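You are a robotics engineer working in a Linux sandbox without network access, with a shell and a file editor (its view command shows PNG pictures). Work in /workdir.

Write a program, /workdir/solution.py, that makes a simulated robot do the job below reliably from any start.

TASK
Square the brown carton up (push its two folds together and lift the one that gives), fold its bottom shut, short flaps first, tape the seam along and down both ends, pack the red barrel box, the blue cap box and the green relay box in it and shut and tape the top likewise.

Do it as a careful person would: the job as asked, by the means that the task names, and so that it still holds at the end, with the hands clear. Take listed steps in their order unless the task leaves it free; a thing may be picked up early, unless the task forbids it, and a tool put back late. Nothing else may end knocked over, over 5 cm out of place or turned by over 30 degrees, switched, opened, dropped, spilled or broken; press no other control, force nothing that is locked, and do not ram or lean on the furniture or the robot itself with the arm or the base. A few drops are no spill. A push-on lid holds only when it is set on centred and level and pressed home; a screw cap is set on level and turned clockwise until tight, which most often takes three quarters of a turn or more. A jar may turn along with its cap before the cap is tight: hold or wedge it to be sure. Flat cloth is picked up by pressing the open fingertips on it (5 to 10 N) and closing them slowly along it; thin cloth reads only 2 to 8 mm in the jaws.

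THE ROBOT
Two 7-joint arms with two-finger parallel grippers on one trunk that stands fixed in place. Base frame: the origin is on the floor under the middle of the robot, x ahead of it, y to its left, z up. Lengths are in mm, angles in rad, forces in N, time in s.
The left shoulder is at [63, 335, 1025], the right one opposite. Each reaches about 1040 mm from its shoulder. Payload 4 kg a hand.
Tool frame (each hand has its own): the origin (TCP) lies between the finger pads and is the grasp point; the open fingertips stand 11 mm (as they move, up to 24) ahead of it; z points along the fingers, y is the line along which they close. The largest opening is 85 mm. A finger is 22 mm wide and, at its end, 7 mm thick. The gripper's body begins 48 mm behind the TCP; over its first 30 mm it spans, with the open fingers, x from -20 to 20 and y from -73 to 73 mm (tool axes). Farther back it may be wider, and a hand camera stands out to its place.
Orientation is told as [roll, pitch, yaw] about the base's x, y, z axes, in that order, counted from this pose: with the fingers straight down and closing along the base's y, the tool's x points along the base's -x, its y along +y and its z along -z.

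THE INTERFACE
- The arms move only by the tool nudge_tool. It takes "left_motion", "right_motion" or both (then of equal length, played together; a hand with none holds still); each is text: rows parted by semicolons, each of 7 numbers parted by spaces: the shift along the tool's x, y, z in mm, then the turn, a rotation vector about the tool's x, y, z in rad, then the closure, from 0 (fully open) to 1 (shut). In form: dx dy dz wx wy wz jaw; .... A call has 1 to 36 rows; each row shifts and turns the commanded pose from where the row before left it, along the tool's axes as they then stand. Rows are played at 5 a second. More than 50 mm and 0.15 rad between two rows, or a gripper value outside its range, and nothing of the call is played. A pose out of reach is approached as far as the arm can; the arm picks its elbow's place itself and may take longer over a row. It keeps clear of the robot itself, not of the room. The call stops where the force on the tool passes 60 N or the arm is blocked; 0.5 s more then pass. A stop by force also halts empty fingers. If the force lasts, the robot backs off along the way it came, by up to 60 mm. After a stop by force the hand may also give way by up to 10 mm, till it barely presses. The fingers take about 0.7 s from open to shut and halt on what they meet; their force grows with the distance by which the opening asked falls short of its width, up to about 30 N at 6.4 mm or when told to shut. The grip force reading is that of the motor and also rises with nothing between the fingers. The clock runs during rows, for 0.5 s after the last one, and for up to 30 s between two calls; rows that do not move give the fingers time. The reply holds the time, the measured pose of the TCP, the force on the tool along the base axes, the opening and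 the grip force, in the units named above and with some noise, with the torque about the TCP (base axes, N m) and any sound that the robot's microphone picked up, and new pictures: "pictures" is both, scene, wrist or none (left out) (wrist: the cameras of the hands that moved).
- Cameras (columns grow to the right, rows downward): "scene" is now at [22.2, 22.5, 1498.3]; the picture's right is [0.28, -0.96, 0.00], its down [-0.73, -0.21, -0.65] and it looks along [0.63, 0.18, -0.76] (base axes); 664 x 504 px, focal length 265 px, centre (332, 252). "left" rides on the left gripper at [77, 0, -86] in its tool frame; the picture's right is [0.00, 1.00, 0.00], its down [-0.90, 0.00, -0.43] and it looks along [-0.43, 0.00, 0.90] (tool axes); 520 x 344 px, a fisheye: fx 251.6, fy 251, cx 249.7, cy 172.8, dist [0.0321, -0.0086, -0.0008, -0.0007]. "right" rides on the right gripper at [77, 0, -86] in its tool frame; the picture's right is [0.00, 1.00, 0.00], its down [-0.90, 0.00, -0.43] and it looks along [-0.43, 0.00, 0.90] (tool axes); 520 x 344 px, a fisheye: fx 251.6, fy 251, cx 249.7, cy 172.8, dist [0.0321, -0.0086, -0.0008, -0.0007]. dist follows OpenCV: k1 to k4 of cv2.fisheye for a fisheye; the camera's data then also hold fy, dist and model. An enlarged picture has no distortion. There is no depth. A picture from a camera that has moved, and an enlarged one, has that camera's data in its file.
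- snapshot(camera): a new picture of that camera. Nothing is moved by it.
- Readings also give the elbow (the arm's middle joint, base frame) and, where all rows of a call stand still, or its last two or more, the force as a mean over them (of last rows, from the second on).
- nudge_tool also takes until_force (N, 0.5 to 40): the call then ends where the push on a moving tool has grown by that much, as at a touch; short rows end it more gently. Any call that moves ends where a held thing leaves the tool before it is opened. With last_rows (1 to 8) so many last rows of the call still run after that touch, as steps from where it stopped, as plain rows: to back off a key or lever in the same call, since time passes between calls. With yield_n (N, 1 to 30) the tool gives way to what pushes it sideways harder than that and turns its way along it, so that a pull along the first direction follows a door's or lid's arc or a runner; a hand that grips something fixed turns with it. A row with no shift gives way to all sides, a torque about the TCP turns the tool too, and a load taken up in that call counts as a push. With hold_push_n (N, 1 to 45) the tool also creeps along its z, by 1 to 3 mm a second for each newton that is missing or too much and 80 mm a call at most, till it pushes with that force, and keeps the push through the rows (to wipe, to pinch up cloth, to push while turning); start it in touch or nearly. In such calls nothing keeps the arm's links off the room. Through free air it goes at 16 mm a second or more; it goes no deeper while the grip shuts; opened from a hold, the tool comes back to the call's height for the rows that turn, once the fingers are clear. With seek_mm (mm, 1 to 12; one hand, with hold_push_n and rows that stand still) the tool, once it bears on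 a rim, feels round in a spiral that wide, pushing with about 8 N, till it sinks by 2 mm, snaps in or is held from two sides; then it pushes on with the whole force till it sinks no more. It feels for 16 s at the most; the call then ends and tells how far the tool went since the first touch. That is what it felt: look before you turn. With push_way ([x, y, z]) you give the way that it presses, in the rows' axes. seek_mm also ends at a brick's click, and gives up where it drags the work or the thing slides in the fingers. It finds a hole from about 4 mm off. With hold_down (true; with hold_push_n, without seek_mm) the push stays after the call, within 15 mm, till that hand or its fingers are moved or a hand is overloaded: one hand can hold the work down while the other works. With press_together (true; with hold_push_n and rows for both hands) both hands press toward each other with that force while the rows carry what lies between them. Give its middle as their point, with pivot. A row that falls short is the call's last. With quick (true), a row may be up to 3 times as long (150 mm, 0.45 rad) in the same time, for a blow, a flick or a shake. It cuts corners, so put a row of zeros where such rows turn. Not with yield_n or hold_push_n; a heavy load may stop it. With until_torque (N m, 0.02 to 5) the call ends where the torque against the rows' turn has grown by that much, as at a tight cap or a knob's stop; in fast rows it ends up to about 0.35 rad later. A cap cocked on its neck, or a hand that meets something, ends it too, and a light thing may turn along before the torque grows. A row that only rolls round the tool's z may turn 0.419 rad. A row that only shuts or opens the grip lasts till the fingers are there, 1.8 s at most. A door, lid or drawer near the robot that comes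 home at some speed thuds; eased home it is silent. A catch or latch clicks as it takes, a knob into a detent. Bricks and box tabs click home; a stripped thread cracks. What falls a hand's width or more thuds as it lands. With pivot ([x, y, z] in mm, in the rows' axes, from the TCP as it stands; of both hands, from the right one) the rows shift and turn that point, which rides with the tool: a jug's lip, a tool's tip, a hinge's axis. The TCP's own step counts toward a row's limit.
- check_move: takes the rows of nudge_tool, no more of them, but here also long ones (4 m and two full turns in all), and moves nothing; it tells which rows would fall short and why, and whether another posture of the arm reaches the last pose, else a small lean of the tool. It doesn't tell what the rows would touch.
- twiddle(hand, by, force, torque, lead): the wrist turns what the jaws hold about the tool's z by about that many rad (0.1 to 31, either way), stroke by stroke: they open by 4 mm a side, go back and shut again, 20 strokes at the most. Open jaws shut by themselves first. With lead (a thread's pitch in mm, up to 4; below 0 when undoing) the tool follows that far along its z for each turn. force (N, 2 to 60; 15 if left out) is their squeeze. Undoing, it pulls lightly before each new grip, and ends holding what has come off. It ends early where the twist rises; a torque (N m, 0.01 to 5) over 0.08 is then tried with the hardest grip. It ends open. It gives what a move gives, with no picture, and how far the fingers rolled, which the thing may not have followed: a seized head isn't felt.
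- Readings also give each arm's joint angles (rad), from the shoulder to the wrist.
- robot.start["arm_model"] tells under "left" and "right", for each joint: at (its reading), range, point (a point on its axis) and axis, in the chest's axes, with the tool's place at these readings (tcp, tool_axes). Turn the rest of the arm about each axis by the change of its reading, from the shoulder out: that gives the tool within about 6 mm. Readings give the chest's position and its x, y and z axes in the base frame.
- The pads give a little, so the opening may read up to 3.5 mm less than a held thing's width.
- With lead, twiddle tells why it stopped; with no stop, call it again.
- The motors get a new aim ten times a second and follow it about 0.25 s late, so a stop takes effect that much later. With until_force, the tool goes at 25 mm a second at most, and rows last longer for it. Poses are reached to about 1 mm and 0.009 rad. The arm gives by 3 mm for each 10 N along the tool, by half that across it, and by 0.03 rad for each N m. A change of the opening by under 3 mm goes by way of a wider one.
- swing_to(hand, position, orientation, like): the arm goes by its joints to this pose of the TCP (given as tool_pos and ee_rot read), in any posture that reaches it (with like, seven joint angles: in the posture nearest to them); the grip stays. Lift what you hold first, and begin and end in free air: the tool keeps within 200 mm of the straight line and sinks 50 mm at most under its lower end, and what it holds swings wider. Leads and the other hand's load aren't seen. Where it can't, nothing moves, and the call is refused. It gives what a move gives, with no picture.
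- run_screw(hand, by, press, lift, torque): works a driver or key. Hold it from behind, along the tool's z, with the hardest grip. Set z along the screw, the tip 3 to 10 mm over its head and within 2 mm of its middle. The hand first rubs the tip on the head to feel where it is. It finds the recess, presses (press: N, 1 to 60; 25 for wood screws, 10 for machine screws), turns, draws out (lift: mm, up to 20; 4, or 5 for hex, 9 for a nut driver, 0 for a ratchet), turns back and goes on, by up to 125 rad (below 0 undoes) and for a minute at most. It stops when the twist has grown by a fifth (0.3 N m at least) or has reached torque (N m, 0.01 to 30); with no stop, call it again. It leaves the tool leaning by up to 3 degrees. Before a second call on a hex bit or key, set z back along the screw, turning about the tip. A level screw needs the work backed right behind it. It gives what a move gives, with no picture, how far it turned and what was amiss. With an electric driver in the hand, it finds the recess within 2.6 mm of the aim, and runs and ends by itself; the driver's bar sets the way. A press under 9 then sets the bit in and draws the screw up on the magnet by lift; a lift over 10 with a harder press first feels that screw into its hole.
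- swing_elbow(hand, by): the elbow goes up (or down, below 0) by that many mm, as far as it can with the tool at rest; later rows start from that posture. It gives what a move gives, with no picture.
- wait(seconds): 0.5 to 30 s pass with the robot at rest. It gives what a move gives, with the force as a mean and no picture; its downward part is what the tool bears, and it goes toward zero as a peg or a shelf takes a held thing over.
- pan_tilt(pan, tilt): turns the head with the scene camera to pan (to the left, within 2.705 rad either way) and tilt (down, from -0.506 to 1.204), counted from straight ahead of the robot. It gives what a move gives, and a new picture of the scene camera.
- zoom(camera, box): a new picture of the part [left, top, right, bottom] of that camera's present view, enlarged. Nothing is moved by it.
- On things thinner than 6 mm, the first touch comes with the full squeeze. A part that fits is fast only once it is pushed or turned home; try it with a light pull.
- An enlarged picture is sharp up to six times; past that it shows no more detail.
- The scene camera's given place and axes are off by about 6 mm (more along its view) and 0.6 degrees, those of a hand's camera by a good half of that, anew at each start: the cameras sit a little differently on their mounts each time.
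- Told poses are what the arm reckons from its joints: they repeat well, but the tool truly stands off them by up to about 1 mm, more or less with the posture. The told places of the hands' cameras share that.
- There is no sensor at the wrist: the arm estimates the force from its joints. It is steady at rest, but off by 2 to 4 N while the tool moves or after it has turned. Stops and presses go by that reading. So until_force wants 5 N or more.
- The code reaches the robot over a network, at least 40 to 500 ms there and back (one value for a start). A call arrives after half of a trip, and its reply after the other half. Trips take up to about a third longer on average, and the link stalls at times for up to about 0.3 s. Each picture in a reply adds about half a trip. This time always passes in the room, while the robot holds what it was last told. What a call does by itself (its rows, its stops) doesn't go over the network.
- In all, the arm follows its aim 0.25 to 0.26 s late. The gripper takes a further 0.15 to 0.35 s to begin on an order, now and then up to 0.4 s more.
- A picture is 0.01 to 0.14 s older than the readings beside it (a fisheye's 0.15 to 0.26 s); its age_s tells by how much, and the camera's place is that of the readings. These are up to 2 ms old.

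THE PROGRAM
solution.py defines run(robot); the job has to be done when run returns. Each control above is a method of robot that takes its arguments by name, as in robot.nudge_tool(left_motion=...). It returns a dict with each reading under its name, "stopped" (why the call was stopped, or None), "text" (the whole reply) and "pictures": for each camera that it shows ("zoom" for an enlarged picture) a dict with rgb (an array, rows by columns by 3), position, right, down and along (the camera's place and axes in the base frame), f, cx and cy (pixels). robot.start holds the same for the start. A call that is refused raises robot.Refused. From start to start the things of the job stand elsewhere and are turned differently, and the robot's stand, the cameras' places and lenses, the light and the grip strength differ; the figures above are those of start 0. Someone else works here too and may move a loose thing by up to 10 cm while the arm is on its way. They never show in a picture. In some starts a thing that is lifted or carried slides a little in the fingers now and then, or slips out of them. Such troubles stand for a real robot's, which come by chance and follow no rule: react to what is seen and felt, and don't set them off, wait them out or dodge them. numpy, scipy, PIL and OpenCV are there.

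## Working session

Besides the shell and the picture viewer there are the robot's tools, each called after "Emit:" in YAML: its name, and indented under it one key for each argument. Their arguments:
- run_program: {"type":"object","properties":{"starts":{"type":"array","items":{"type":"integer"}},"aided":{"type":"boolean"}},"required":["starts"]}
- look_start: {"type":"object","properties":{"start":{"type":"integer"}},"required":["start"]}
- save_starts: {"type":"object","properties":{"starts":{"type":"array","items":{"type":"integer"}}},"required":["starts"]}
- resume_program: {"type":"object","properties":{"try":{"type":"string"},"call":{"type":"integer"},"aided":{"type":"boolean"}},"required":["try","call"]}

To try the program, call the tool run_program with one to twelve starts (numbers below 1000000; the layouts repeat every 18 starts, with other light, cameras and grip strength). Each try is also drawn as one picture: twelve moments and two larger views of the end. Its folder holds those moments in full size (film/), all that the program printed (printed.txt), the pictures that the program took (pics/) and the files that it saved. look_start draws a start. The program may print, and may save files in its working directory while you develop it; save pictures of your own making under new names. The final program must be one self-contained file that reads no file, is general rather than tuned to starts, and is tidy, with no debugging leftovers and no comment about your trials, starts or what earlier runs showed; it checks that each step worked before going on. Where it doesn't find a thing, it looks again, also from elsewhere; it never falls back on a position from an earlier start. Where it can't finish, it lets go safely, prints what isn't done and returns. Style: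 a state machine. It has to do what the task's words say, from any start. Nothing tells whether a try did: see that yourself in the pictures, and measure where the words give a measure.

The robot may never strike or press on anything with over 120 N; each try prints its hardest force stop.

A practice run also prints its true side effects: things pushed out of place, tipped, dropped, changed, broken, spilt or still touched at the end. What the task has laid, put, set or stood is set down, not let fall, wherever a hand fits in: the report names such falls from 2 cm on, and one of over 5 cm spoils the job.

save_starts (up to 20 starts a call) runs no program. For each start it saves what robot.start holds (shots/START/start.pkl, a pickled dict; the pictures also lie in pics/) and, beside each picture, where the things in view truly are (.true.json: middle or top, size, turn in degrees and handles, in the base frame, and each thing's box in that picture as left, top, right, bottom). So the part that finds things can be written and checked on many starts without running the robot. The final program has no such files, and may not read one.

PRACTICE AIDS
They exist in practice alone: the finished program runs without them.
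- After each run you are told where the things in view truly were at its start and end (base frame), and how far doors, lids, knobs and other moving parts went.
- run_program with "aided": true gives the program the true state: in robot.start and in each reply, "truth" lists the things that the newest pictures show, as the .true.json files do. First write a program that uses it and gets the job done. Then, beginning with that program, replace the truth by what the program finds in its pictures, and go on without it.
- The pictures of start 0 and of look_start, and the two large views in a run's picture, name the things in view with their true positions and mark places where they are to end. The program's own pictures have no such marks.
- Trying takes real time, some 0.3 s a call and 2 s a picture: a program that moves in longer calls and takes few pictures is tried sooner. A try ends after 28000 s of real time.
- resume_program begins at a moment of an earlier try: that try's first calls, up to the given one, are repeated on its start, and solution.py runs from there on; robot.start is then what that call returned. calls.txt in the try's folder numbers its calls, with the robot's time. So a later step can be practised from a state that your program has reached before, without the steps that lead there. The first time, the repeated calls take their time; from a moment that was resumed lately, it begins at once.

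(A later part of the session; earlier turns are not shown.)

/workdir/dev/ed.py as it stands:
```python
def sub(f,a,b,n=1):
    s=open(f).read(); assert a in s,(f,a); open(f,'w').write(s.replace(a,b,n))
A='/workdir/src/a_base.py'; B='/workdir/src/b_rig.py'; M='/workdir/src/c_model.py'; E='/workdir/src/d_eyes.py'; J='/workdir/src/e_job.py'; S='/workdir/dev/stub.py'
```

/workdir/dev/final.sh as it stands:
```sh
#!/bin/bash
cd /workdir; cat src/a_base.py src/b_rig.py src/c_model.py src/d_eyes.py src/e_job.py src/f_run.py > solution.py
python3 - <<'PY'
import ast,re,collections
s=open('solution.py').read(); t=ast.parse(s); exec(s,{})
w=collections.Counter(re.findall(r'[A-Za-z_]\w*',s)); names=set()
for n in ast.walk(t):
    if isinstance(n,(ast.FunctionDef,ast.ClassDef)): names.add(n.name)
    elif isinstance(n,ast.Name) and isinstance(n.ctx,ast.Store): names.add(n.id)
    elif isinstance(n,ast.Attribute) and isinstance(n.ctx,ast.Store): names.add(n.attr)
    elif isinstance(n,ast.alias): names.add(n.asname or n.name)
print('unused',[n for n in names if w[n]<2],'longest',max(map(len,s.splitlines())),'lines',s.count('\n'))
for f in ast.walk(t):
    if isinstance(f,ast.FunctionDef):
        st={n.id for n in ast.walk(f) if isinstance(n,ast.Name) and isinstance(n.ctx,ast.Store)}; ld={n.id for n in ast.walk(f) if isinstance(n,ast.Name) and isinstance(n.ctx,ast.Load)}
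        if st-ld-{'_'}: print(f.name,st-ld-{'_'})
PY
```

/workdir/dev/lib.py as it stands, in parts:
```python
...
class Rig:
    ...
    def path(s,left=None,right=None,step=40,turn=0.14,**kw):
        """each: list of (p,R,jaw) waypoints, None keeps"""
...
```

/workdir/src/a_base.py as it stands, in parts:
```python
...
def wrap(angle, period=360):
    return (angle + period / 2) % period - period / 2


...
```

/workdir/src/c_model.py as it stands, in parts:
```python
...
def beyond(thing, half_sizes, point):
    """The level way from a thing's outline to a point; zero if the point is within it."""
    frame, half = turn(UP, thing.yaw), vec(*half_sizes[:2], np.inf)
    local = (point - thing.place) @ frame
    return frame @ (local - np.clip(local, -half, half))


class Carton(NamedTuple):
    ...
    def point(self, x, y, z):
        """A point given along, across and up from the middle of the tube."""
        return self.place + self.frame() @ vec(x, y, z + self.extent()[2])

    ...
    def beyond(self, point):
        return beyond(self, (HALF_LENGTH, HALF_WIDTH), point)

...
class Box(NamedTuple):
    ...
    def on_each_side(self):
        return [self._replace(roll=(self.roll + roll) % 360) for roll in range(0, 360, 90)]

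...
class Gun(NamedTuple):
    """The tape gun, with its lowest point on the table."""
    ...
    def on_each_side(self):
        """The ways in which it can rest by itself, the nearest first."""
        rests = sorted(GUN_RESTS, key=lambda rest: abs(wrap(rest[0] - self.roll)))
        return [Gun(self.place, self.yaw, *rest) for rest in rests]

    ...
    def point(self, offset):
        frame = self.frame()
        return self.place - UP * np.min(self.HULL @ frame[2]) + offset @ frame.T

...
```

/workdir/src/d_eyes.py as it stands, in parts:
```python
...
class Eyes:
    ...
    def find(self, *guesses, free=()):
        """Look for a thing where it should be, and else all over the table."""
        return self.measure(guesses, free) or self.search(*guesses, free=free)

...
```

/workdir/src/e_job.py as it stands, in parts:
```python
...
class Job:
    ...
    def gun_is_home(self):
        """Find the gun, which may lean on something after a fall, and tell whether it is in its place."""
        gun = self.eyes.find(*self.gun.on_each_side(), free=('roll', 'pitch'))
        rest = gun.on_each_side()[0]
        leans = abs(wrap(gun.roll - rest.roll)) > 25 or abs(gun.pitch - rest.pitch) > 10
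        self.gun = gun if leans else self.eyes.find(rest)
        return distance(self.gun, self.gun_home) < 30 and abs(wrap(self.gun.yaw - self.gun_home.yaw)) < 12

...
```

```bash
cd /workdir && python3 - <<'E'
import sys; sys.path.insert(0,'dev')
from ed import *
sub(J,'''which may lean on something after a fall''','''which may lean on the carton after a fall''')
sub(J,'''        rest = gun.on_each_side()[0]
        leans = abs(wrap(gun.roll - rest.roll)) > 25 or abs(gun.pitch - rest.pitch) > 10
        self.gun = gun if leans else self.eyes.find(rest)
''','''        rests = gun.on_each_side()
        tilted = abs(wrap(gun.roll - rests[0].roll)) > 25 or abs(gun.pitch - rests[0].pitch) > 10
        gap = min(np.linalg.norm(self.carton.beyond(point)) for point in gun.point(Gun.HULL))
        self.gun = gun if tilted and gap < 40 else self.eyes.find(*rests)
''')
E
dev/final.sh; cp -r src bak/src073
```

```text
unused [] longest 120 lines 1501
```

Emit:
run_program:
  starts: [2000,2001,2002,2003,2004,2005,2006,2007,2008,2009,2010,2011]

```text
start 2000: the program ran to its end; ended at 1197 s after 491 calls; force stops 0; side effects: none; picture: runs/073_start2000/film.png
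truly, at the start (base frame, mm): brown carton middle [609.0, 67.0, 742.0], turned -91.0 degrees; red barrel box middle [492.0, 369.0, 755.0], turned 170.0 degrees; brown carton inside top [566.0, 67.0, 818.0], turned -91.0 degrees; blue cap box middle [788.0, 323.0, 758.0], turned -32.0 degrees; green relay box middle [647.0, 330.0, 756.0], turned 145.0 degrees; brown carton back bottom flap middle [521.0, -83.0, 751.0], turned to 0.0 degrees (shut 90.0, open 0.0); brown carton back wall middle [607.0, -83.0, 751.0], turned to 178.0 degrees (shut 90.0, open 0.0); brown carton front bottom flap middle [522.0, 67.0, 742.0], turned to 0.0 degrees (shut 90.0, open 0.0); brown carton left bottom flap middle [526.0, 102.0, 748.0], turned to 0.0 degrees (shut 90.0, open 0.0); brown carton left wall middle [609.0, 102.0, 748.0], turned to 2.0 degrees (shut 90.0, open 0.0); brown carton back top flap middle [694.0, -84.0, 751.0], turned to 0.0 degrees (shut 90.0, open 0.0); brown carton front top flap middle [695.0, 66.0, 742.0], turned to 0.0 degrees (shut 90.0, open 0.0); brown carton left top flap middle [691.0, 101.0, 748.0], turned to 0.0 degrees (shut 90.0, open 0.0); red tape gun middle [609.0, -331.0, 769.0], turned 10.0 degrees
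truly, at the end (base frame, mm): brown carton middle [521.0, 30.0, 790.0], turned -2.0 degrees; red barrel box middle [443.0, -44.0, 762.0], turned 89.0 degrees; brown carton inside top [518.0, -47.0, 748.0], turned -2.0 degrees; blue cap box middle [601.0, -50.0, 765.0], turned -94.0 degrees; green relay box middle [521.0, -47.0, 760.0], turned 88.0 degrees; brown carton back top flap middle [523.0, -86.0, 838.0], turned to 90.2 degrees (shut 90.0, open 0.0); red tape gun middle [613.0, -330.0, 769.0], turned 10.0 degrees; brown carton back wall middle [522.0, -124.0, 790.0], turned to 92.5 degrees (shut 90.0, open 0.0); brown carton left top flap middle [448.0, -43.0, 834.0], turned to 90.0 degrees (shut 90.0, open 0.0); brown carton right top flap middle [595.0, -51.0, 834.0], turned to 90.0 degrees (shut 90.0, open 0.0); brown carton left wall middle [409.0, -44.0, 790.0], turned to 87.5 degrees (shut 90.0, open 0.0); brown carton front top flap middle [519.0, -9.0, 838.0], turned to 90.3 degrees (shut 90.0, open 0.0); wide-bore barrel middle [600.0, -560.0, 752.0], turned -90.0 degrees; brown carton back bottom flap middle [523.0, -86.0, 742.0], turned to 90.0 degrees (shut 90.0, open 0.0)
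truly, parts that move: brown carton back bottom flap turns from 90 (shut) to 0 (open) degrees: 0 at the start, -0.1 to 90.3 on the way, 90 at the end; brown carton back wall turns from 90 (shut) to 0 (open) degrees: 178 at the start, 46.1 to 178 on the way, 92.5 at the end; brown carton front bottom flap turns from 90 (shut) to 0 (open) degrees: 0 at the start, -0.2 to 90.4 on the way, 90 at the end; brown carton left bottom flap turns from 90 (shut) to 0 (open) degrees: 0 at the start, -0.4 to 150.7 on the way, 89.7 at the end; brown carton left wall turns from 90 (shut) to 0 (open) degrees: 2 at the start, 2 to 133.9 on the way, 87.5 at the end; brown carton back top flap turns from 90 (shut) to 0 (open) degrees: 0 at the start, -1.5 to 90.3 on the way, 90.2 at the end; brown carton front top flap turns from 90 (shut) to 0 (open) degrees: 0 at the start, -2.2 to 90.3 on the way, 90.3 at the end; brown carton left top flap turns from 90 (shut) to 0 (open) degrees: 0 at the start, 0 to 125.4 on the way, 90 at the end

start 2001: the program ran to its end; ended at 1442 s after 521 calls; force stops 0; side effects: none; picture: runs/073_start2001/film.png
truly, at the start (base frame, mm): brown carton middle [538.0, 5.0, 742.0], turned -93.0 degrees; red barrel box middle [413.0, 305.0, 755.0], turned -98.0 degrees; brown carton inside top [496.0, 7.0, 818.0], turned -93.0 degrees; blue cap box middle [616.0, 316.0, 758.0], turned 71.0 degrees; green relay box middle [580.0, 183.0, 756.0], turned -177.0 degrees; brown carton back bottom flap middle [444.0, -140.0, 751.0], turned to 0.0 degrees (shut 90.0, open 0.0); brown carton front bottom flap middle [452.0, 9.0, 742.0], turned to 0.0 degrees (shut 90.0, open 0.0); brown carton left bottom flap middle [457.0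, 44.0, 748.0], turned to 0.0 degrees (shut 90.0, open 0.0); brown carton back wall middle [530.0, -145.0, 751.0], turned to 178.0 degrees (shut 90.0, open 0.0); brown carton left wall middle [540.0, 40.0, 748.0], turned to 2.0 degrees (shut 90.0, open 0.0); brown carton back top flap middle [617.0, -149.0, 751.0], turned to 0.0 degrees (shut 90.0, open 0.0); brown carton front top flap middle [624.0, 1.0, 742.0], turned to 0.0 degrees (shut 90.0, open 0.0); brown carton left top flap middle [622.0, 36.0, 748.0], turned to 0.0 degrees (shut 90.0, open 0.0); leaflet middle [857.0, -103.0, 873.0], turned -84.0 degrees; red tape gun middle [559.0, -431.0, 769.0], turned 10.0 degrees
truly, at the end (base frame, mm): brown carton middle [466.0, -6.0, 790.0], turned 6.0 degrees; red barrel box middle [397.0, -89.0, 762.0], turned 98.0 degrees; brown carton inside top [475.0, -82.0, 748.0], turned 6.0 degrees; blue cap box middle [555.0, -72.0, 765.0], turned -85.0 degrees; green relay box middle [476.0, -83.0, 760.0], turned 97.0 degrees; brown carton back top flap middle [479.0, -121.0, 838.0], turned to 90.2 degrees (shut 90.0, open 0.0); brown carton back wall middle [483.0, -159.0, 790.0], turned to 90.1 degrees (shut 90.0, open 0.0); red tape gun middle [564.0, -429.0, 769.0], turned 10.0 degrees; brown carton left top flap middle [402.0, -91.0, 834.0], turned to 90.0 degrees (shut 90.0, open 0.0); brown carton right top flap middle [548.0, -74.0, 834.0], turned to 90.0 degrees (shut 90.0, open 0.0); brown carton front top flap middle [470.0, -44.0, 838.0], turned to 90.3 degrees (shut 90.0, open 0.0); brown carton left wall middle [364.0, -95.0, 790.0], turned to 89.9 degrees (shut 90.0, open 0.0); brown carton back bottom flap middle [479.0, -121.0, 742.0], turned to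 90.0 degrees (shut 90.0, open 0.0); brown carton left bottom flap middle [402.0, -91.0, 745.0], turned to 89.7 degrees (shut 90.0, open 0.0); brown carton right wall middle [586.0, -70.0, 790.0], turned to 89.9 degrees (shut 90.0, open 0.0)
truly, parts that move: brown carton back bottom flap turns from 90 (shut) to 0 (open) degrees: 0 at the start, -0.1 to 90.4 on the way, 90 at the end; brown carton front bottom flap turns from 90 (shut) to 0 (open) degrees: 0 at the start, -0.2 to 90.4 on the way, 90 at the end; brown carton left bottom flap turns from 90 (shut) to 0 (open) degrees: 0 at the start, -0.1 to 148.6 on the way, 89.7 at the end; brown carton back wall turns from 90 (shut) to 0 (open) degrees: 178 at the start, 45 to 178 on the way, 90.1 at the end; brown carton left wall turns from 90 (shut) to 0 (open) degrees: 2 at the start, 2 to 135 on the way, 89.9 at the end; brown carton back top flap turns from 90 (shut) to 0 (open) degrees: 0 at the start, -0.5 to 90.3 on the way, 90.2 at the end; brown carton front top flap turns from 90 (shut) to 0 (open) degrees: 0 at the start, -1.8 to 90.3 on the way, 90.3 at the end; brown carton left top flap turns from 90 (shut) to 0 (open) degrees: 0 at the start, 0 to 127.5 on the way, 90 at the end
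take_gun: the load slipped out of the right hand

start 2002: the program ran to its end; ended at 1192 s after 488 calls; force stops 0; side effects: none; picture: runs/073_start2002/film.png
truly, at the start (base frame, mm): brown carton middle [535.0, 33.0, 742.0], turned -113.0 degrees; red barrel box middle [441.0, 229.0, 755.0], turned 166.0 degrees; brown carton inside top [496.0, 50.0, 818.0], turned -113.0 degrees; blue cap box middle [605.0, 215.0, 758.0], turned 99.0 degrees; green relay box middle [744.0, 297.0, 756.0], turned -71.0 degrees; brown carton back top flap middle [556.0, -138.0, 751.0], turned to 0.0 degrees (shut 90.0, open 0.0); brown carton back wall middle [477.0, -104.0, 751.0], turned to 178.0 degrees (shut 90.0, open 0.0); brown carton back bottom flap middle [397.0, -71.0, 751.0], turned to 0.0 degrees (shut 90.0, open 0.0); brown carton front top flap middle [615.0, 0.0, 742.0], turned to 0.0 degrees (shut 90.0, open 0.0); brown carton left top flap middle [625.0, 34.0, 748.0], turned to 0.0 degrees (shut 90.0, open 0.0); brown carton left wall middle [549.0, 66.0, 748.0], turned to 2.0 degrees (shut 90.0, open 0.0); brown carton front bottom flap middle [456.0, 67.0, 742.0], turned to 0.0 degrees (shut 90.0, open 0.0); brown carton left bottom flap middle [473.0, 98.0, 748.0], turned to 0.0 degrees (shut 90.0, open 0.0); leaflet middle [840.0, -31.0, 873.0], turned -83.0 degrees; red tape gun middle [559.0, -431.0, 769.0], turned 10.0 degrees
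truly, at the end (base frame, mm): brown carton middle [468.0, -9.0, 790.0], turned 7.0 degrees; red barrel box middle [398.0, -92.0, 762.0], turned 98.0 degrees; brown carton inside top [477.0, -85.0, 748.0], turned 7.0 degrees; blue cap box middle [555.0, -73.0, 765.0], turned -84.0 degrees; green relay box middle [477.0, -82.0, 760.0], turned 97.0 degrees; brown carton back top flap middle [479.0, -124.0, 838.0], turned to 90.2 degrees (shut 90.0, open 0.0); brown carton back wall middle [484.0, -162.0, 790.0], turned to 89.4 degrees (shut 90.0, open 0.0); brown carton left top flap middle [403.0, -94.0, 834.0], turned to 90.0 degrees (shut 90.0, open 0.0); red tape gun middle [563.0, -427.0, 769.0], turned 10.0 degrees; brown carton right top flap middle [549.0, -77.0, 834.0], turned to 90.0 degrees (shut 90.0, open 0.0); brown carton front top flap middle [472.0, -47.0, 838.0], turned to 90.3 degrees (shut 90.0, open 0.0); brown carton left wall middle [365.0, -98.0, 790.0], turned to 90.6 degrees (shut 90.0, open 0.0); brown carton back bottom flap middle [479.0, -124.0, 742.0], turned to 90.0 degrees (shut 90.0, open 0.0); brown carton left bottom flap middle [403.0, -94.0, 745.0], turned to 89.7 degrees (shut 90.0, open 0.0); brown carton right wall middle [587.0, -73.0, 790.0], turned to 90.6 degrees (shut 90.0, open 0.0)
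truly, parts that move: brown carton back top flap turns from 90 (shut) to 0 (open) degrees: 0 at the start, -1 to 90.3 on the way, 90.2 at the end; brown carton back wall turns from 90 (shut) to 0 (open) degrees: 178 at the start, 45 to 178 on the way, 89.4 at the end; brown carton back bottom flap turns from 90 (shut) to 0 (open) degrees: 0 at the start, 0 to 90.4 on the way, 90 at the end; brown carton front top flap turns from 90 (shut) to 0 (open) degrees: 0 at the start, -2.4 to 90.3 on the way, 90.3 at the end; brown carton left top flap turns from 90 (shut) to 0 (open) degrees: 0 at the start, 0 to 126.4 on the way, 90 at the end; brown carton left wall turns from 90 (shut) to 0 (open) degrees: 2 at the start, 2 to 135 on the way, 90.6 at the end; brown carton front bottom flap turns from 90 (shut) to 0 (open) degrees: 0 at the start, -0.2 to 90.5 on the way, 90 at the end; brown carton left bottom flap turns from 90 (shut) to 0 (open) degrees: 0 at the start, -0.3 to 147.5 on the way, 89.7 at the end

start 2003: the program ran to its end; ended at 1317 s after 502 calls; force stops 0; side effects: none; picture: runs/073_start2003/film.png
truly, at the start (base frame, mm): brown carton middle [495.0, -15.0, 742.0], turned -90.0 degrees; red barrel box middle [408.0, 259.0, 755.0], turned 60.0 degrees; brown carton inside top [453.0, -15.0, 818.0], turned -90.0 degrees; blue cap box middle [473.0, 152.0, 758.0], turned 174.0 degrees; green relay box middle [650.0, 190.0, 756.0], turned -86.0 degrees; brown carton back wall middle [495.0, -165.0, 751.0], turned to 178.0 degrees (shut 90.0, open 0.0); brown carton back bottom flap middle [409.0, -165.0, 751.0], turned to 0.0 degrees (shut 90.0, open 0.0); brown carton front bottom flap middle [409.0, -15.0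, 742.0], turned to 0.0 degrees (shut 90.0, open 0.0); brown carton left bottom flap middle [413.0, 20.0, 748.0], turned to 0.0 degrees (shut 90.0, open 0.0); brown carton left wall middle [495.0, 20.0, 748.0], turned to 2.0 degrees (shut 90.0, open 0.0); brown carton back top flap middle [581.0, -165.0, 751.0], turned to 0.0 degrees (shut 90.0, open 0.0); brown carton front top flap middle [581.0, -15.0, 742.0], turned to 0.0 degrees (shut 90.0, open 0.0); brown carton left top flap middle [577.0, 20.0, 748.0], turned to 0.0 degrees (shut 90.0, open 0.0); leaflet middle [819.0, -90.0, 873.0], turned -90.0 degrees; red tape gun middle [509.0, -431.0, 769.0], turned 10.0 degrees
truly, at the end (base frame, mm): brown carton middle [405.0, -11.0, 790.0], turned 15.0 degrees; red barrel box middle [348.0, -104.0, 762.0], turned -73.0 degrees; brown carton inside top [425.0, -85.0, 748.0], turned 15.0 degrees; blue cap box middle [501.0, -63.0, 765.0], turned 104.0 degrees; green relay box middle [424.0, -83.0, 760.0], turned 105.0 degrees; brown carton back top flap middle [434.0, -123.0, 838.0], turned to 90.2 degrees (shut 90.0, open 0.0); red tape gun middle [511.0, -430.0, 769.0], turned 10.0 degrees; brown carton back wall middle [444.0, -160.0, 790.0], turned to 89.9 degrees (shut 90.0, open 0.0); brown carton left top flap middle [353.0, -104.0, 834.0], turned to 90.0 degrees (shut 90.0, open 0.0); brown carton right top flap middle [496.0, -67.0, 834.0], turned to 90.0 degrees (shut 90.0, open 0.0); brown carton front top flap middle [415.0, -48.0, 838.0], turned to 90.3 degrees (shut 90.0, open 0.0); brown carton left wall middle [316.0, -114.0, 790.0], turned to 90.1 degrees (shut 90.0, open 0.0); brown carton back bottom flap middle [434.0, -123.0, 742.0], turned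 to 90.1 degrees (shut 90.0, open 0.0); brown carton left bottom flap middle [353.0, -104.0, 745.0], turned to 89.7 degrees (shut 90.0, open 0.0); brown carton right wall middle [533.0, -57.0, 790.0], turned to 90.1 degrees (shut 90.0, open 0.0)
truly, parts that move: brown carton back wall turns from 90 (shut) to 0 (open) degrees: 178 at the start, 45 to 178 on the way, 89.9 at the end; brown carton back bottom flap turns from 90 (shut) to 0 (open) degrees: 0 at the start, -0.1 to 90.4 on the way, 90.1 at the end; brown carton front bottom flap turns from 90 (shut) to 0 (open) degrees: 0 at the start, 0 to 90.5 on the way, 90.1 at the end; brown carton left bottom flap turns from 90 (shut) to 0 (open) degrees: 0 at the start, 0 to 150.6 on the way, 89.7 at the end; brown carton left wall turns from 90 (shut) to 0 (open) degrees: 2 at the start, 2 to 135 on the way, 90.1 at the end; brown carton back top flap turns from 90 (shut) to 0 (open) degrees: 0 at the start, -1.2 to 90.3 on the way, 90.2 at the end; brown carton front top flap turns from 90 (shut) to 0 (open) degrees: 0 at the start, -2 to 90.3 on the way, 90.3 at the end; brown carton left top flap turns from 90 (shut) to 0 (open) degrees: 0 at the start, 0 to 127.2 on the way, 90 at the end

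start 2004: the program ran to its end; ended at 1395 s after 543 calls; force stops 0; side effects: none; picture: runs/073_start2004/film.png
truly, at the start (base frame, mm): brown carton middle [587.0, 12.0, 742.0], turned -73.0 degrees; red barrel box middle [417.0, 188.0, 755.0], turned -97.0 degrees; brown carton inside top [547.0, -1.0, 818.0], turned -73.0 degrees; blue cap box middle [542.0, 264.0, 758.0], turned 111.0 degrees; green relay box middle [701.0, 217.0, 756.0], turned 92.0 degrees; brown carton back bottom flap middle [549.0, -157.0, 751.0], turned to 0.0 degrees (shut 90.0, open 0.0); brown carton back wall middle [632.0, -131.0, 751.0], turned to 178.0 degrees (shut 90.0, open 0.0); brown carton front bottom flap middle [504.0, -14.0, 742.0], turned to 0.0 degrees (shut 90.0, open 0.0); brown carton left bottom flap middle [498.0, 21.0, 748.0], turned to 0.0 degrees (shut 90.0, open 0.0); brown carton left wall middle [576.0, 45.0, 748.0], turned to 2.0 degrees (shut 90.0, open 0.0); brown carton back top flap middle [714.0, -105.0, 751.0], turned to 0.0 degrees (shut 90.0, open 0.0); brown carton front top flap middle [669.0, 38.0, 742.0], turned to 0.0 degrees (shut 90.0, open 0.0); brown carton left top flap middle [655.0, 70.0, 748.0], turned to 0.0 degrees (shut 90.0, open 0.0); red tape gun middle [559.0, -381.0, 769.0], turned 10.0 degrees; leaflet middle [880.0, -8.0, 873.0], turned -82.0 degrees
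truly, at the end (base frame, mm): brown carton middle [463.0, -8.0, 790.0], turned 7.0 degrees; red barrel box middle [395.0, -94.0, 762.0], turned 99.0 degrees; brown carton inside top [472.0, -84.0, 748.0], turned 7.0 degrees; blue cap box middle [551.0, -71.0, 765.0], turned -82.0 degrees; green relay box middle [473.0, -87.0, 760.0], turned -82.0 degrees; brown carton back top flap middle [477.0, -122.0, 838.0], turned to 90.2 degrees (shut 90.0, open 0.0); red tape gun middle [556.0, -382.0, 769.0], turned 11.0 degrees; brown carton back wall middle [482.0, -160.0, 790.0], turned to 90.3 degrees (shut 90.0, open 0.0); brown carton left top flap middle [399.0, -93.0, 834.0], turned to 90.0 degrees (shut 90.0, open 0.0); brown carton right top flap middle [546.0, -76.0, 834.0], turned to 90.0 degrees (shut 90.0, open 0.0); brown carton front top flap middle [468.0, -46.0, 838.0], turned to 90.3 degrees (shut 90.0, open 0.0); brown carton left wall middle [361.0, -97.0, 790.0], turned to 89.7 degrees (shut 90.0, open 0.0); brown carton back bottom flap middle [477.0, -122.0, 742.0], turned to 90.0 degrees (shut 90.0, open 0.0); brown carton left bottom flap middle [399.0, -93.0, 745.0], turned to 89.7 degrees (shut 90.0, open 0.0); brown carton right wall middle [584.0, -71.0, 790.0], turned to 89.7 degrees (shut 90.0, open 0.0); wide-bore barrel middle [550.0, -610.0, 752.0], turned -90.0 degrees
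truly, parts that move: brown carton back bottom flap turns from 90 (shut) to 0 (open) degrees: 0 at the start, -0.1 to 90.9 on the way, 90 at the end; brown carton back wall turns from 90 (shut) to 0 (open) degrees: 178 at the start, 45 to 178 on the way, 90.3 at the end; brown carton front bottom flap turns from 90 (shut) to 0 (open) degrees: 0 at the start, -0.1 to 90.8 on the way, 90 at the end; brown carton left bottom flap turns from 90 (shut) to 0 (open) degrees: 0 at the start, -0.3 to 140 on the way, 89.7 at the end; brown carton left wall turns from 90 (shut) to 0 (open) degrees: 2 at the start, 2 to 135 on the way, 89.7 at the end; brown carton back top flap turns from 90 (shut) to 0 (open) degrees: 0 at the start, -1.6 to 90.3 on the way, 90.2 at the end; brown carton front top flap turns from 90 (shut) to 0 (open) degrees: 0 at the start, -1.7 to 90.3 on the way, 90.3 at the end; brown carton left top flap turns from 90 (shut) to 0 (open) degrees: 0 at the start, 0 to 127 on the way, 90 at the end
pack_box: the load slipped out of the left hand
pack_box: the load slipped out of the left hand

start 2005: the program ran to its end; ended at 1328 s after 502 calls; force stops 0; side effects: none; picture: runs/073_start2005/film.png
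truly, at the start (base frame, mm): brown carton middle [490.0, -68.0, 742.0], turned -98.0 degrees; red barrel box middle [333.0, 208.0, 755.0], turned 59.0 degrees; brown carton inside top [448.0, -62.0, 818.0], turned -98.0 degrees; blue cap box middle [597.0, 111.0, 758.0], turned -18.0 degrees; green relay box middle [452.0, 251.0, 756.0], turned -124.0 degrees; brown carton back wall middle [469.0, -216.0, 751.0], turned to 178.0 degrees (shut 90.0, open 0.0); brown carton back top flap middle [555.0, -228.0, 751.0], turned to 0.0 degrees (shut 90.0, open 0.0); brown carton front top flap middle [575.0, -79.0, 742.0], turned to 0.0 degrees (shut 90.0, open 0.0); brown carton left top flap middle [576.0, -44.0, 748.0], turned to 0.0 degrees (shut 90.0, open 0.0); brown carton left wall middle [494.0, -33.0, 748.0], turned to 2.0 degrees (shut 90.0, open 0.0); brown carton back bottom flap middle [384.0, -204.0, 751.0], turned to 0.0 degrees (shut 90.0, open 0.0); brown carton front bottom flap middle [404.0, -56.0, 742.0], turned to 0.0 degrees (shut 90.0, open 0.0); brown carton left bottom flap middle [413.0, -22.0, 748.0], turned to 0.0 degrees (shut 90.0, open 0.0); leaflet middle [791.0, -39.0, 873.0], turned -85.0 degrees; red tape gun middle [459.0, -431.0, 769.0], turned 10.0 degrees
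truly, at the end (base frame, mm): brown carton middle [345.0, -14.0, 790.0], turned 22.0 degrees; red barrel box middle [300.0, -113.0, 762.0], turned -66.0 degrees; brown carton inside top [374.0, -85.0, 748.0], turned 22.0 degrees; blue cap box middle [447.0, -54.0, 765.0], turned -68.0 degrees; green relay box middle [374.0, -84.0, 760.0], turned 113.0 degrees; red tape gun middle [464.0, -429.0, 769.0], turned 11.0 degrees; brown carton back top flap middle [387.0, -122.0, 838.0], turned to 90.2 degrees (shut 90.0, open 0.0); brown carton back wall middle [402.0, -157.0, 790.0], turned to 89.4 degrees (shut 90.0, open 0.0); brown carton left top flap middle [305.0, -114.0, 834.0], turned to 90.5 degrees (shut 90.0, open 0.0); brown carton right top flap middle [441.0, -57.0, 834.0], turned to 90.6 degrees (shut 90.0, open 0.0); brown carton front top flap middle [359.0, -50.0, 838.0], turned to 90.4 degrees (shut 90.0, open 0.0); brown carton left wall middle [270.0, -128.0, 790.0], turned to 90.6 degrees (shut 90.0, open 0.0); brown carton back bottom flap middle [387.0, -122.0, 742.0], turned to 90.1 degrees (shut 90.0, open 0.0); brown carton right wall middle [477.0, -43.0, 790.0], turned to 90.6 degrees (shut 90.0, open 0.0); brown carton left bottom flap middle [305.0, -114.0, 745.0], turned to 89.8 degrees (shut 90.0, open 0.0)
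truly, parts that move: brown carton back wall turns from 90 (shut) to 0 (open) degrees: 178 at the start, 45 to 178 on the way, 89.4 at the end; brown carton back top flap turns from 90 (shut) to 0 (open) degrees: 0 at the start, -1.7 to 90.3 on the way, 90.2 at the end; brown carton front top flap turns from 90 (shut) to 0 (open) degrees: 0 at the start, -2.5 to 90.4 on the way, 90.4 at the end; brown carton left top flap turns from 90 (shut) to 0 (open) degrees: 0 at the start, 0 to 125.8 on the way, 90.5 at the end; brown carton left wall turns from 90 (shut) to 0 (open) degrees: 2 at the start, 2 to 135 on the way, 90.6 at the end; brown carton back bottom flap turns from 90 (shut) to 0 (open) degrees: 0 at the start, -0.2 to 90.5 on the way, 90.1 at the end; brown carton front bottom flap turns from 90 (shut) to 0 (open) degrees: 0 at the start, 0 to 90.5 on the way, 90.1 at the end; brown carton left bottom flap turns from 90 (shut) to 0 (open) degrees: 0 at the start, -0.3 to 149.9 on the way, 89.8 at the end

start 2006: the program ran to its end; ended at 1251 s after 497 calls; force stops 0; side effects: none; picture: runs/073_start2006/film.png
truly, at the start (base frame, mm): brown carton middle [525.0, 50.0, 742.0], turned -117.0 degrees; red barrel box middle [365.0, 296.0, 755.0], turned 135.0 degrees; brown carton inside top [488.0, 69.0, 818.0], turned -117.0 degrees; blue cap box middle [455.0, 422.0, 758.0], turned -97.0 degrees; green relay box middle [561.0, 238.0, 756.0], turned 43.0 degrees; brown carton back bottom flap middle [380.0, -44.0, 751.0], turned to 0.0 degrees (shut 90.0, open 0.0); brown carton back wall middle [457.0, -84.0, 751.0], turned to 178.0 degrees (shut 90.0, open 0.0); brown carton front bottom flap middle [449.0,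 89.0, 742.0], turned to 0.0 degrees (shut 90.0, open 0.0); brown carton left bottom flap middle [468.0, 118.0, 748.0], turned to 0.0 degrees (shut 90.0, open 0.0); brown carton left wall middle [542.0, 81.0, 748.0], turned to 2.0 degrees (shut 90.0, open 0.0); brown carton back top flap middle [534.0, -123.0, 751.0], turned to 0.0 degrees (shut 90.0, open 0.0); brown carton front top flap middle [602.0, 10.0, 742.0], turned to 0.0 degrees (shut 90.0, open 0.0); brown carton left top flap middle [615.0, 43.0, 748.0], turned to 0.0 degrees (shut 90.0, open 0.0)
truly, at the end (base frame, mm): brown carton middle [405.0, 29.0, 790.0], turned 14.0 degrees; red barrel box middle [347.0, -63.0, 762.0], turned 105.0 degrees; brown carton inside top [424.0, -46.0, 748.0], turned 14.0 degrees; blue cap box middle [501.0, -26.0, 765.0], turned 103.0 degrees; green relay box middle [423.0, -46.0, 760.0], turned -76.0 degrees; red tape gun middle [511.0, -326.0, 769.0], turned 10.0 degrees; brown carton back top flap middle [433.0, -83.0, 838.0], turned to 90.2 degrees (shut 90.0, open 0.0); brown carton back wall middle [442.0, -120.0, 790.0], turned to 89.7 degrees (shut 90.0, open 0.0); brown carton left top flap middle [352.0, -64.0, 834.0], turned to 90.0 degrees (shut 90.0, open 0.0); wide-bore barrel middle [500.0, -560.0, 752.0], turned -90.0 degrees; brown carton right top flap middle [495.0, -27.0, 834.0], turned to 90.0 degrees (shut 90.0, open 0.0); brown carton left wall middle [315.0, -74.0, 790.0], turned to 90.3 degrees (shut 90.0, open 0.0); brown carton front top flap middle [414.0, -8.0, 838.0], turned to 90.3 degrees (shut 90.0, open 0.0); brown carton back bottom flap middle [433.0, -83.0, 742.0], turned to 90.1 degrees (shut 90.0, open 0.0); wide-bore barrel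 middle [430.0, -630.0, 752.0], turned -10.0 degrees
truly, parts that move: brown carton back bottom flap turns from 90 (shut) to 0 (open) degrees: 0 at the start, 0 to 90.4 on the way, 90.1 at the end; brown carton back wall turns from 90 (shut) to 0 (open) degrees: 178 at the start, 45 to 178 on the way, 89.7 at the end; brown carton front bottom flap turns from 90 (shut) to 0 (open) degrees: 0 at the start, 0 to 90.4 on the way, 90.1 at the end; brown carton left bottom flap turns from 90 (shut) to 0 (open) degrees: 0 at the start, -0.2 to 147.7 on the way, 89.8 at the end; brown carton left wall turns from 90 (shut) to 0 (open) degrees: 2 at the start, 2 to 135 on the way, 90.3 at the end; brown carton back top flap turns from 90 (shut) to 0 (open) degrees: 0 at the start, -1.5 to 90.3 on the way, 90.2 at the end; brown carton front top flap turns from 90 (shut) to 0 (open) degrees: 0 at the start, -2.2 to 90.3 on the way, 90.3 at the end; brown carton left top flap turns from 90 (shut) to 0 (open) degrees: 0 at the start, 0 to 125.2 on the way, 90 at the end

start 2007: the program ran to its end; ended at 1243 s after 491 calls; force stops 0; side effects: none; picture: runs/073_start2007/film.png
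truly, at the start (base frame, mm): brown carton middle [551.0, 53.0, 742.0], turned -79.0 degrees; red barrel box middle [478.0, 290.0, 755.0], turned 69.0 degrees; brown carton inside top [510.0, 45.0, 818.0], turned -79.0 degrees; blue cap box middle [631.0, 294.0, 758.0], turned 142.0 degrees; green relay box middle [708.0, 152.0, 756.0], turned 85.0 degrees; brown carton back bottom flap middle [495.0, -110.0, 751.0], turned to 0.0 degrees (shut 90.0, open 0.0); brown carton back wall middle [580.0, -94.0, 751.0], turned to 178.0 degrees (shut 90.0, open 0.0); brown carton back top flap middle [664.0, -77.0, 751.0], turned to 0.0 degrees (shut 90.0, open 0.0); brown carton front bottom flap middle [466.0, 37.0, 742.0], turned to 0.0 degrees (shut 90.0, open 0.0); brown carton left bottom flap middle [464.0, 72.0, 748.0], turned to 0.0 degrees (shut 90.0, open 0.0); brown carton left wall middle [545.0, 88.0, 748.0], turned to 2.0 degrees (shut 90.0, open 0.0); brown carton front top flap middle [636.0, 70.0, 742.0], turned to 0.0 degrees (shut 90.0, open 0.0); brown carton left top flap middle [626.0, 103.0, 748.0], turned to 0.0 degrees (shut 90.0, open 0.0); red tape gun middle [559.0, -431.0, 769.0], turned 10.0 degrees; leaflet middle [905.0, 27.0, 873.0], turned -82.0 degrees
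truly, at the end (base frame, mm): brown carton middle [468.0, -10.0, 790.0], turned 8.0 degrees; red barrel box middle [399.0, -97.0, 762.0], turned -79.0 degrees; brown carton inside top [479.0, -86.0, 748.0], turned 8.0 degrees; blue cap box middle [556.0, -73.0, 765.0], turned 98.0 degrees; green relay box middle [478.0, -86.0, 760.0], turned -81.0 degrees; brown carton back top flap middle [479.0, -125.0, 838.0], turned to 90.2 degrees (shut 90.0, open 0.0); brown carton back wall middle [485.0, -162.0, 790.0], turned to 88.0 degrees (shut 90.0, open 0.0); brown carton left top flap middle [404.0, -98.0, 834.0], turned to 90.0 degrees (shut 90.0, open 0.0); red tape gun middle [561.0, -430.0, 769.0], turned 10.0 degrees; brown carton left wall middle [366.0, -103.0, 790.0], turned to 92.0 degrees (shut 90.0, open 0.0); brown carton right top flap middle [549.0, -74.0, 834.0], turned to 90.0 degrees (shut 90.0, open 0.0); brown carton front top flap middle [473.0, -48.0, 838.0], turned to 90.3 degrees (shut 90.0, open 0.0); brown carton back bottom flap middle [479.0, -125.0, 742.0], turned to 90.0 degrees (shut 90.0, open 0.0); brown carton left bottom flap middle [404.0, -98.0, 745.0], turned to 89.7 degrees (shut 90.0, open 0.0); brown carton right wall middle [587.0, -70.0, 790.0], turned to 92.0 degrees (shut 90.0, open 0.0)
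truly, parts that move: brown carton back bottom flap turns from 90 (shut) to 0 (open) degrees: 0 at the start, -0.5 to 90.3 on the way, 90 at the end; brown carton back wall turns from 90 (shut) to 0 (open) degrees: 178 at the start, 45 to 178 on the way, 88 at the end; brown carton back top flap turns from 90 (shut) to 0 (open) degrees: 0 at the start, -1.3 to 90.3 on the way, 90.2 at the end; brown carton front bottom flap turns from 90 (shut) to 0 (open) degrees: 0 at the start, -0.1 to 90.4 on the way, 90 at the end; brown carton left bottom flap turns from 90 (shut) to 0 (open) degrees: 0 at the start, -0.3 to 149.3 on the way, 89.7 at the end; brown carton left wall turns from 90 (shut) to 0 (open) degrees: 2 at the start, 2 to 135 on the way, 92 at the end; brown carton front top flap turns from 90 (shut) to 0 (open) degrees: 0 at the start, -2.1 to 90.3 on the way, 90.3 at the end; brown carton left top flap turns from 90 (shut) to 0 (open) degrees: 0 at the start, 0 to 126.9 on the way, 90 at the end
take_box: the blue box has moved

start 2008: the program ran to its end; ended at 1122 s after 485 calls; force stops 0; side effects: none; picture: runs/073_start2008/film.png
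truly, at the start (base frame, mm): brown carton middle [626.0, -5.0, 742.0], turned -75.0 degrees; red barrel box middle [527.0, 199.0, 755.0], turned -140.0 degrees; brown carton inside top [586.0, -16.0, 818.0], turned -75.0 degrees; blue cap box middle [683.0, 193.0, 758.0], turned 76.0 degrees; green relay box middle [681.0, 364.0, 756.0], turned 117.0 degrees; brown carton back bottom flap middle [583.0, -172.0, 751.0], turned to 0.0 degrees (shut 90.0, open 0.0); brown carton back wall middle [666.0, -149.0, 751.0], turned to 178.0 degrees (shut 90.0, open 0.0); brown carton front bottom flap middle [543.0, -28.0, 742.0], turned to 0.0 degrees (shut 90.0, open 0.0); brown carton left bottom flap middle [537.0, 7.0, 748.0], turned to 0.0 degrees (shut 90.0, open 0.0); brown carton left wall middle [617.0, 29.0, 748.0], turned to 2.0 degrees (shut 90.0, open 0.0); brown carton back top flap middle [749.0, -126.0, 751.0], turned to 0.0 degrees (shut 90.0, open 0.0); red tape gun middle [659.0, -381.0, 769.0], turned 10.0 degrees; brown carton front top flap middle [709.0, 18.0, 742.0], turned to 0.0 degrees (shut 90.0, open 0.0); brown carton left top flap middle [696.0, 51.0, 748.0], turned to 0.0 degrees (shut 90.0, open 0.0)
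truly, at the end (base frame, mm): brown carton middle [587.0, -8.0, 790.0], turned -9.0 degrees; red barrel box middle [497.0, -71.0, 762.0], turned 83.0 degrees; brown carton inside top [574.0, -83.0, 748.0], turned -9.0 degrees; blue cap box middle [654.0, -95.0, 765.0], turned -100.0 degrees; green relay box middle [575.0, -83.0, 760.0], turned -99.0 degrees; brown carton back top flap middle [568.0, -122.0, 838.0], turned to 90.2 degrees (shut 90.0, open 0.0); brown carton back wall middle [562.0, -159.0, 790.0], turned to 90.1 degrees (shut 90.0, open 0.0); brown carton left top flap middle [502.0, -71.0, 834.0], turned to 90.0 degrees (shut 90.0, open 0.0); red tape gun middle [663.0, -380.0, 769.0], turned 9.0 degrees; brown carton left wall middle [464.0, -65.0, 790.0], turned to 89.9 degrees (shut 90.0, open 0.0); brown carton right top flap middle [647.0, -95.0, 834.0], turned to 90.0 degrees (shut 90.0, open 0.0); brown carton front top flap middle [581.0, -45.0, 838.0], turned to 90.3 degrees (shut 90.0, open 0.0); brown carton back bottom flap middle [568.0, -122.0, 742.0], turned to 90.0 degrees (shut 90.0, open 0.0)
truly, parts that move: brown carton back bottom flap turns from 90 (shut) to 0 (open) degrees: 0 at the start, -0.1 to 90.3 on the way, 90 at the end; brown carton back wall turns from 90 (shut) to 0 (open) degrees: 178 at the start, 45 to 178 on the way, 90.1 at the end; brown carton front bottom flap turns from 90 (shut) to 0 (open) degrees: 0 at the start, -0.1 to 90.4 on the way, 90 at the end; brown carton left bottom flap turns from 90 (shut) to 0 (open) degrees: 0 at the start, 0 to 158.6 on the way, 89.7 at the end; brown carton left wall turns from 90 (shut) to 0 (open) degrees: 2 at the start, 2 to 135 on the way, 89.9 at the end;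 brown carton back top flap turns from 90 (shut) to 0 (open) degrees: 0 at the start, -0.9 to 90.3 on the way, 90.2 at the end; brown carton front top flap turns from 90 (shut) to 0 (open) degrees: 0 at the start, -1.5 to 90.3 on the way, 90.3 at the end; brown carton left top flap turns from 90 (shut) to 0 (open) degrees: 0 at the start, 0 to 123.7 on the way, 90 at the end

start 2009: the program ran to its end; ended at 1183 s after 501 calls; force stops 0; side effects: none; picture: runs/073_start2009/film.png
truly, at the start (base frame, mm): brown carton middle [575.0, 83.0, 742.0], turned -88.0 degrees; red barrel box middle [414.0, 363.0, 755.0], turned 124.0 degrees; brown carton inside top [533.0, 82.0, 818.0], turned -88.0 degrees; blue cap box middle [538.0, 273.0, 758.0], turned -45.0 degrees; green relay box middle [631.0, 390.0, 756.0], turned 80.0 degrees; brown carton back bottom flap middle [493.0, -69.0, 751.0], turned to 0.0 degrees (shut 90.0, open 0.0); brown carton front bottom flap middle [489.0, 81.0, 742.0], turned to 0.0 degrees (shut 90.0, open 0.0); brown carton left bottom flap middle [492.0, 116.0, 748.0], turned to 0.0 degrees (shut 90.0, open 0.0); brown carton back wall middle [580.0, -67.0, 751.0], turned to 178.0 degrees (shut 90.0, open 0.0); brown carton left wall middle [574.0, 118.0, 748.0], turned to 2.0 degrees (shut 90.0, open 0.0); brown carton back top flap middle [666.0, -64.0, 751.0], turned to 0.0 degrees (shut 90.0, open 0.0)
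truly, at the end (base frame, mm): brown carton middle [465.0, 31.0, 790.0], turned 6.0 degrees; red barrel box middle [396.0, -52.0, 762.0], turned -82.0 degrees; brown carton inside top [474.0, -45.0, 748.0], turned 6.0 degrees; blue cap box middle [553.0, -34.0, 765.0], turned -83.0 degrees; green relay box middle [474.0, -46.0, 760.0], turned -83.0 degrees; red tape gun middle [562.0, -331.0, 769.0], turned 10.0 degrees; brown carton back top flap middle [480.0, -84.0, 838.0], turned to 90.2 degrees (shut 90.0, open 0.0); brown carton back wall middle [484.0, -122.0, 790.0], turned to 90.7 degrees (shut 90.0, open 0.0); brown carton left top flap middle [402.0, -53.0, 834.0], turned to 90.0 degrees (shut 90.0, open 0.0); wide-bore barrel middle [550.0, -560.0, 752.0], turned -90.0 degrees; brown carton right top flap middle [548.0, -37.0, 834.0], turned to 90.0 degrees (shut 90.0, open 0.0); brown carton left wall middle [364.0, -58.0, 790.0], turned to 89.3 degrees (shut 90.0, open 0.0); brown carton front top flap middle [470.0, -7.0, 838.0], turned to 90.3 degrees (shut 90.0, open 0.0); brown carton back bottom flap middle [480.0, -84.0, 742.0], turned to 90.0 degrees (shut 90.0, open 0.0); wide-bore barrel middle [480.0, -630.0, 752.0], turned -10.0 degrees
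truly, parts that move: brown carton back bottom flap turns from 90 (shut) to 0 (open) degrees: 0 at the start, -0.1 to 90.3 on the way, 90 at the end; brown carton front bottom flap turns from 90 (shut) to 0 (open) degrees: 0 at the start, 0 to 90.4 on the way, 90.1 at the end; brown carton left bottom flap turns from 90 (shut) to 0 (open) degrees: 0 at the start, -0.2 to 149.2 on the way, 89.7 at the end; brown carton back wall turns from 90 (shut) to 0 (open) degrees: 178 at the start, 45 to 178 on the way, 90.7 at the end; brown carton left wall turns from 90 (shut) to 0 (open) degrees: 2 at the start, 2 to 135 on the way, 89.3 at the end; brown carton back top flap turns from 90 (shut) to 0 (open) degrees: 0 at the start, -1.4 to 90.3 on the way, 90.2 at the end; brown carton right bottom flap turns from 90 (shut) to 0 (open) degrees: -0 at the start, -0.1 to 147.4 on the way, 89.7 at the end; brown carton left top flap turns from 90 (shut) to 0 (open) degrees: 0 at the start, 0 to 126.5 on the way, 90 at the end
pack_box: the load slipped out of the left hand
pack_box: the load slipped out of the left hand

start 2010: the program ran to its end; ended at 1128 s after 485 calls; force stops 0; side effects: none; picture: runs/073_start2010/film.png
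truly, at the start (base frame, mm): brown carton middle [543.0, -37.0, 742.0], turned -82.0 degrees; red barrel box middle [487.0, 283.0, 755.0], turned 91.0 degrees; brown carton inside top [502.0, -43.0, 818.0], turned -82.0 degrees; blue cap box middle [633.0, 301.0, 758.0], turned -160.0 degrees; green relay box middle [591.0, 153.0, 756.0], turned -147.0 degrees; brown carton back bottom flap middle [478.0, -197.0, 751.0], turned to 0.0 degrees (shut 90.0, open 0.0); brown carton back wall middle [563.0, -186.0, 751.0], turned to 178.0 degrees (shut 90.0, open 0.0); brown carton back top flap middle [649.0, -174.0, 751.0], turned to 0.0 degrees (shut 90.0, open 0.0); brown carton front bottom flap middle [458.0, -49.0, 742.0], turned to 0.0 degrees (shut 90.0, open 0.0); brown carton left bottom flap middle [457.0, -13.0, 748.0], turned to 0.0 degrees (shut 90.0, open 0.0); brown carton left wall middle [539.0, -2.0, 748.0], turned to 2.0 degrees (shut 90.0, open 0.0); brown carton front top flap middle [629.0, -26.0, 742.0], turned to 0.0 degrees (shut 90.0, open 0.0); brown carton left top flap middle [620.0, 9.0, 748.0], turned to 0.0 degrees (shut 90.0, open 0.0); red tape gun middle [559.0, -431.0, 769.0], turned 10.0 degrees; leaflet middle [915.0, -79.0, 873.0], turned -88.0 degrees
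truly, at the end (base frame, mm): brown carton middle [466.0, -9.0, 790.0], turned 7.0 degrees; red barrel box middle [398.0, -92.0, 762.0], turned -82.0 degrees; brown carton inside top [475.0, -85.0, 748.0], turned 7.0 degrees; blue cap box middle [555.0, -74.0, 765.0], turned 96.0 degrees; green relay box middle [477.0, -85.0, 760.0], turned 97.0 degrees; brown carton back top flap middle [479.0, -124.0, 838.0], turned to 90.2 degrees (shut 90.0, open 0.0); brown carton back wall middle [484.0, -161.0, 790.0], turned to 90.0 degrees (shut 90.0, open 0.0); brown carton left top flap middle [402.0, -94.0, 834.0], turned to 90.0 degrees (shut 90.0, open 0.0); red tape gun middle [561.0, -428.0, 769.0], turned 10.0 degrees; brown carton right top flap middle [548.0, -76.0, 834.0], turned to 90.0 degrees (shut 90.0, open 0.0); brown carton front top flap middle [471.0, -47.0, 838.0], turned to 90.3 degrees (shut 90.0, open 0.0); brown carton left wall middle [364.0, -98.0, 790.0], turned to 90.0 degrees (shut 90.0, open 0.0); brown carton back bottom flap middle [479.0, -124.0, 742.0], turned to 90.0 degrees (shut 90.0, open 0.0); brown carton left bottom flap middle [402.0, -94.0, 745.0], turned to 89.7 degrees (shut 90.0, open 0.0); brown carton right wall middle [586.0, -72.0, 790.0], turned to 90.0 degrees (shut 90.0, open 0.0)
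truly, parts that move: brown carton back bottom flap turns from 90 (shut) to 0 (open) degrees: 0 at the start, 0 to 90.5 on the way, 90 at the end; brown carton back wall turns from 90 (shut) to 0 (open) degrees: 178 at the start, 45 to 178 on the way, 90 at the end; brown carton back top flap turns from 90 (shut) to 0 (open) degrees: 0 at the start, -1.4 to 90.3 on the way, 90.2 at the end; brown carton front bottom flap turns from 90 (shut) to 0 (open) degrees: 0 at the start, -0.3 to 90.5 on the way, 90 at the end; brown carton left bottom flap turns from 90 (shut) to 0 (open) degrees: 0 at the start, -0.4 to 153.6 on the way, 89.7 at the end; brown carton left wall turns from 90 (shut) to 0 (open) degrees: 2 at the start, 2 to 135 on the way, 90 at the end; brown carton front top flap turns from 90 (shut) to 0 (open) degrees: 0 at the start, -2.2 to 90.3 on the way, 90.3 at the end; brown carton left top flap turns from 90 (shut) to 0 (open) degrees: 0 at the start, 0 to 126.7 on the way, 90 at the end

start 2011: the program ran to its end; ended at 1220 s after 479 calls; force stops 0; side effects: none; picture: runs/073_start2011/film.png
truly, at the start (base frame, mm): brown carton middle [537.0, -40.0, 742.0], turned -83.0 degrees; red barrel box middle [618.0, 138.0, 755.0], turned 4.0 degrees; brown carton inside top [495.0, -45.0, 818.0], turned -83.0 degrees; blue cap box middle [691.0, 259.0, 758.0], turned 36.0 degrees; green relay box middle [572.0, 396.0, 756.0], turned 120.0 degrees; brown carton front bottom flap middle [452.0, -51.0, 742.0], turned to 0.0 degrees (shut 90.0, open 0.0); brown carton left bottom flap middle [451.0, -16.0, 748.0], turned to 0.0 degrees (shut 90.0, open 0.0); brown carton back bottom flap middle [471.0, -200.0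, 751.0], turned to 0.0 degrees (shut 90.0, open 0.0); brown carton left wall middle [533.0, -5.0, 748.0], turned to 2.0 degrees (shut 90.0, open 0.0); brown carton back wall middle [557.0, -189.0, 751.0], turned to 178.0 degrees (shut 90.0, open 0.0); brown carton left top flap middle [614.0, 6.0, 748.0], turned to 0.0 degrees (shut 90.0, open 0.0); brown carton front top flap middle [623.0, -29.0, 742.0], turned to 0.0 degrees (shut 90.0, open 0.0); brown carton back top flap middle [642.0, -177.0, 751.0], turned to 0.0 degrees (shut 90.0, open 0.0); red tape gun middle [559.0, -381.0, 769.0], turned 10.0 degrees
truly, at the end (base frame, mm): brown carton middle [468.0, -9.0, 790.0], turned 7.0 degrees; red barrel box middle [398.0, -92.0, 762.0], turned -81.0 degrees; brown carton inside top [478.0, -85.0, 748.0], turned 7.0 degrees; blue cap box middle [555.0, -72.0, 765.0], turned -83.0 degrees; green relay box middle [476.0, -85.0, 760.0], turned -83.0 degrees; brown carton back top flap middle [480.0, -124.0, 838.0], turned to 90.2 degrees (shut 90.0, open 0.0); red tape gun middle [562.0, -380.0, 769.0], turned 10.0 degrees; brown carton back wall middle [485.0, -162.0, 790.0], turned to 88.9 degrees (shut 90.0, open 0.0); brown carton left top flap middle [404.0, -95.0, 834.0], turned to 90.0 degrees (shut 90.0, open 0.0); brown carton right top flap middle [550.0, -75.0, 834.0], turned to 90.0 degrees (shut 90.0, open 0.0); brown carton left wall middle [366.0, -99.0, 790.0], turned to 91.1 degrees (shut 90.0, open 0.0); brown carton front top flap middle [473.0, -47.0, 838.0], turned to 90.3 degrees (shut 90.0, open 0.0); brown carton back bottom flap middle [480.0, -124.0, 742.0], turned to 90.1 degrees (shut 90.0, open 0.0); brown carton left bottom flap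 middle [404.0, -95.0, 745.0], turned to 89.8 degrees (shut 90.0, open 0.0); brown carton right wall middle [588.0, -71.0, 790.0], turned to 91.1 degrees (shut 90.0, open 0.0); wide-bore barrel middle [550.0, -610.0, 752.0], turned -90.0 degrees
truly, parts that move: brown carton front bottom flap turns from 90 (shut) to 0 (open) degrees: 0 at the start, -0.2 to 90.5 on the way, 90.1 at the end; brown carton left bottom flap turns from 90 (shut) to 0 (open) degrees: 0 at the start, 0 to 154.1 on the way, 89.8 at the end; brown carton back bottom flap turns from 90 (shut) to 0 (open) degrees: 0 at the start, -0.4 to 90.5 on the way, 90.1 at the end; brown carton left wall turns from 90 (shut) to 0 (open) degrees: 2 at the start, 2 to 135 on the way, 91.1 at the end; brown carton back wall turns from 90 (shut) to 0 (open) degrees: 178 at the start, 45 to 178 on the way, 88.9 at the end; brown carton left top flap turns from 90 (shut) to 0 (open) degrees: 0 at the start, 0 to 125.8 on the way, 90 at the end; brown carton front top flap turns from 90 (shut) to 0 (open) degrees: 0 at the start, -2 to 90.3 on the way, 90.3 at the end; brown carton back top flap turns from 90 (shut) to 0 (open) degrees: 0 at the start, -1.5 to 90.3 on the way, 90.2 at the end
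```

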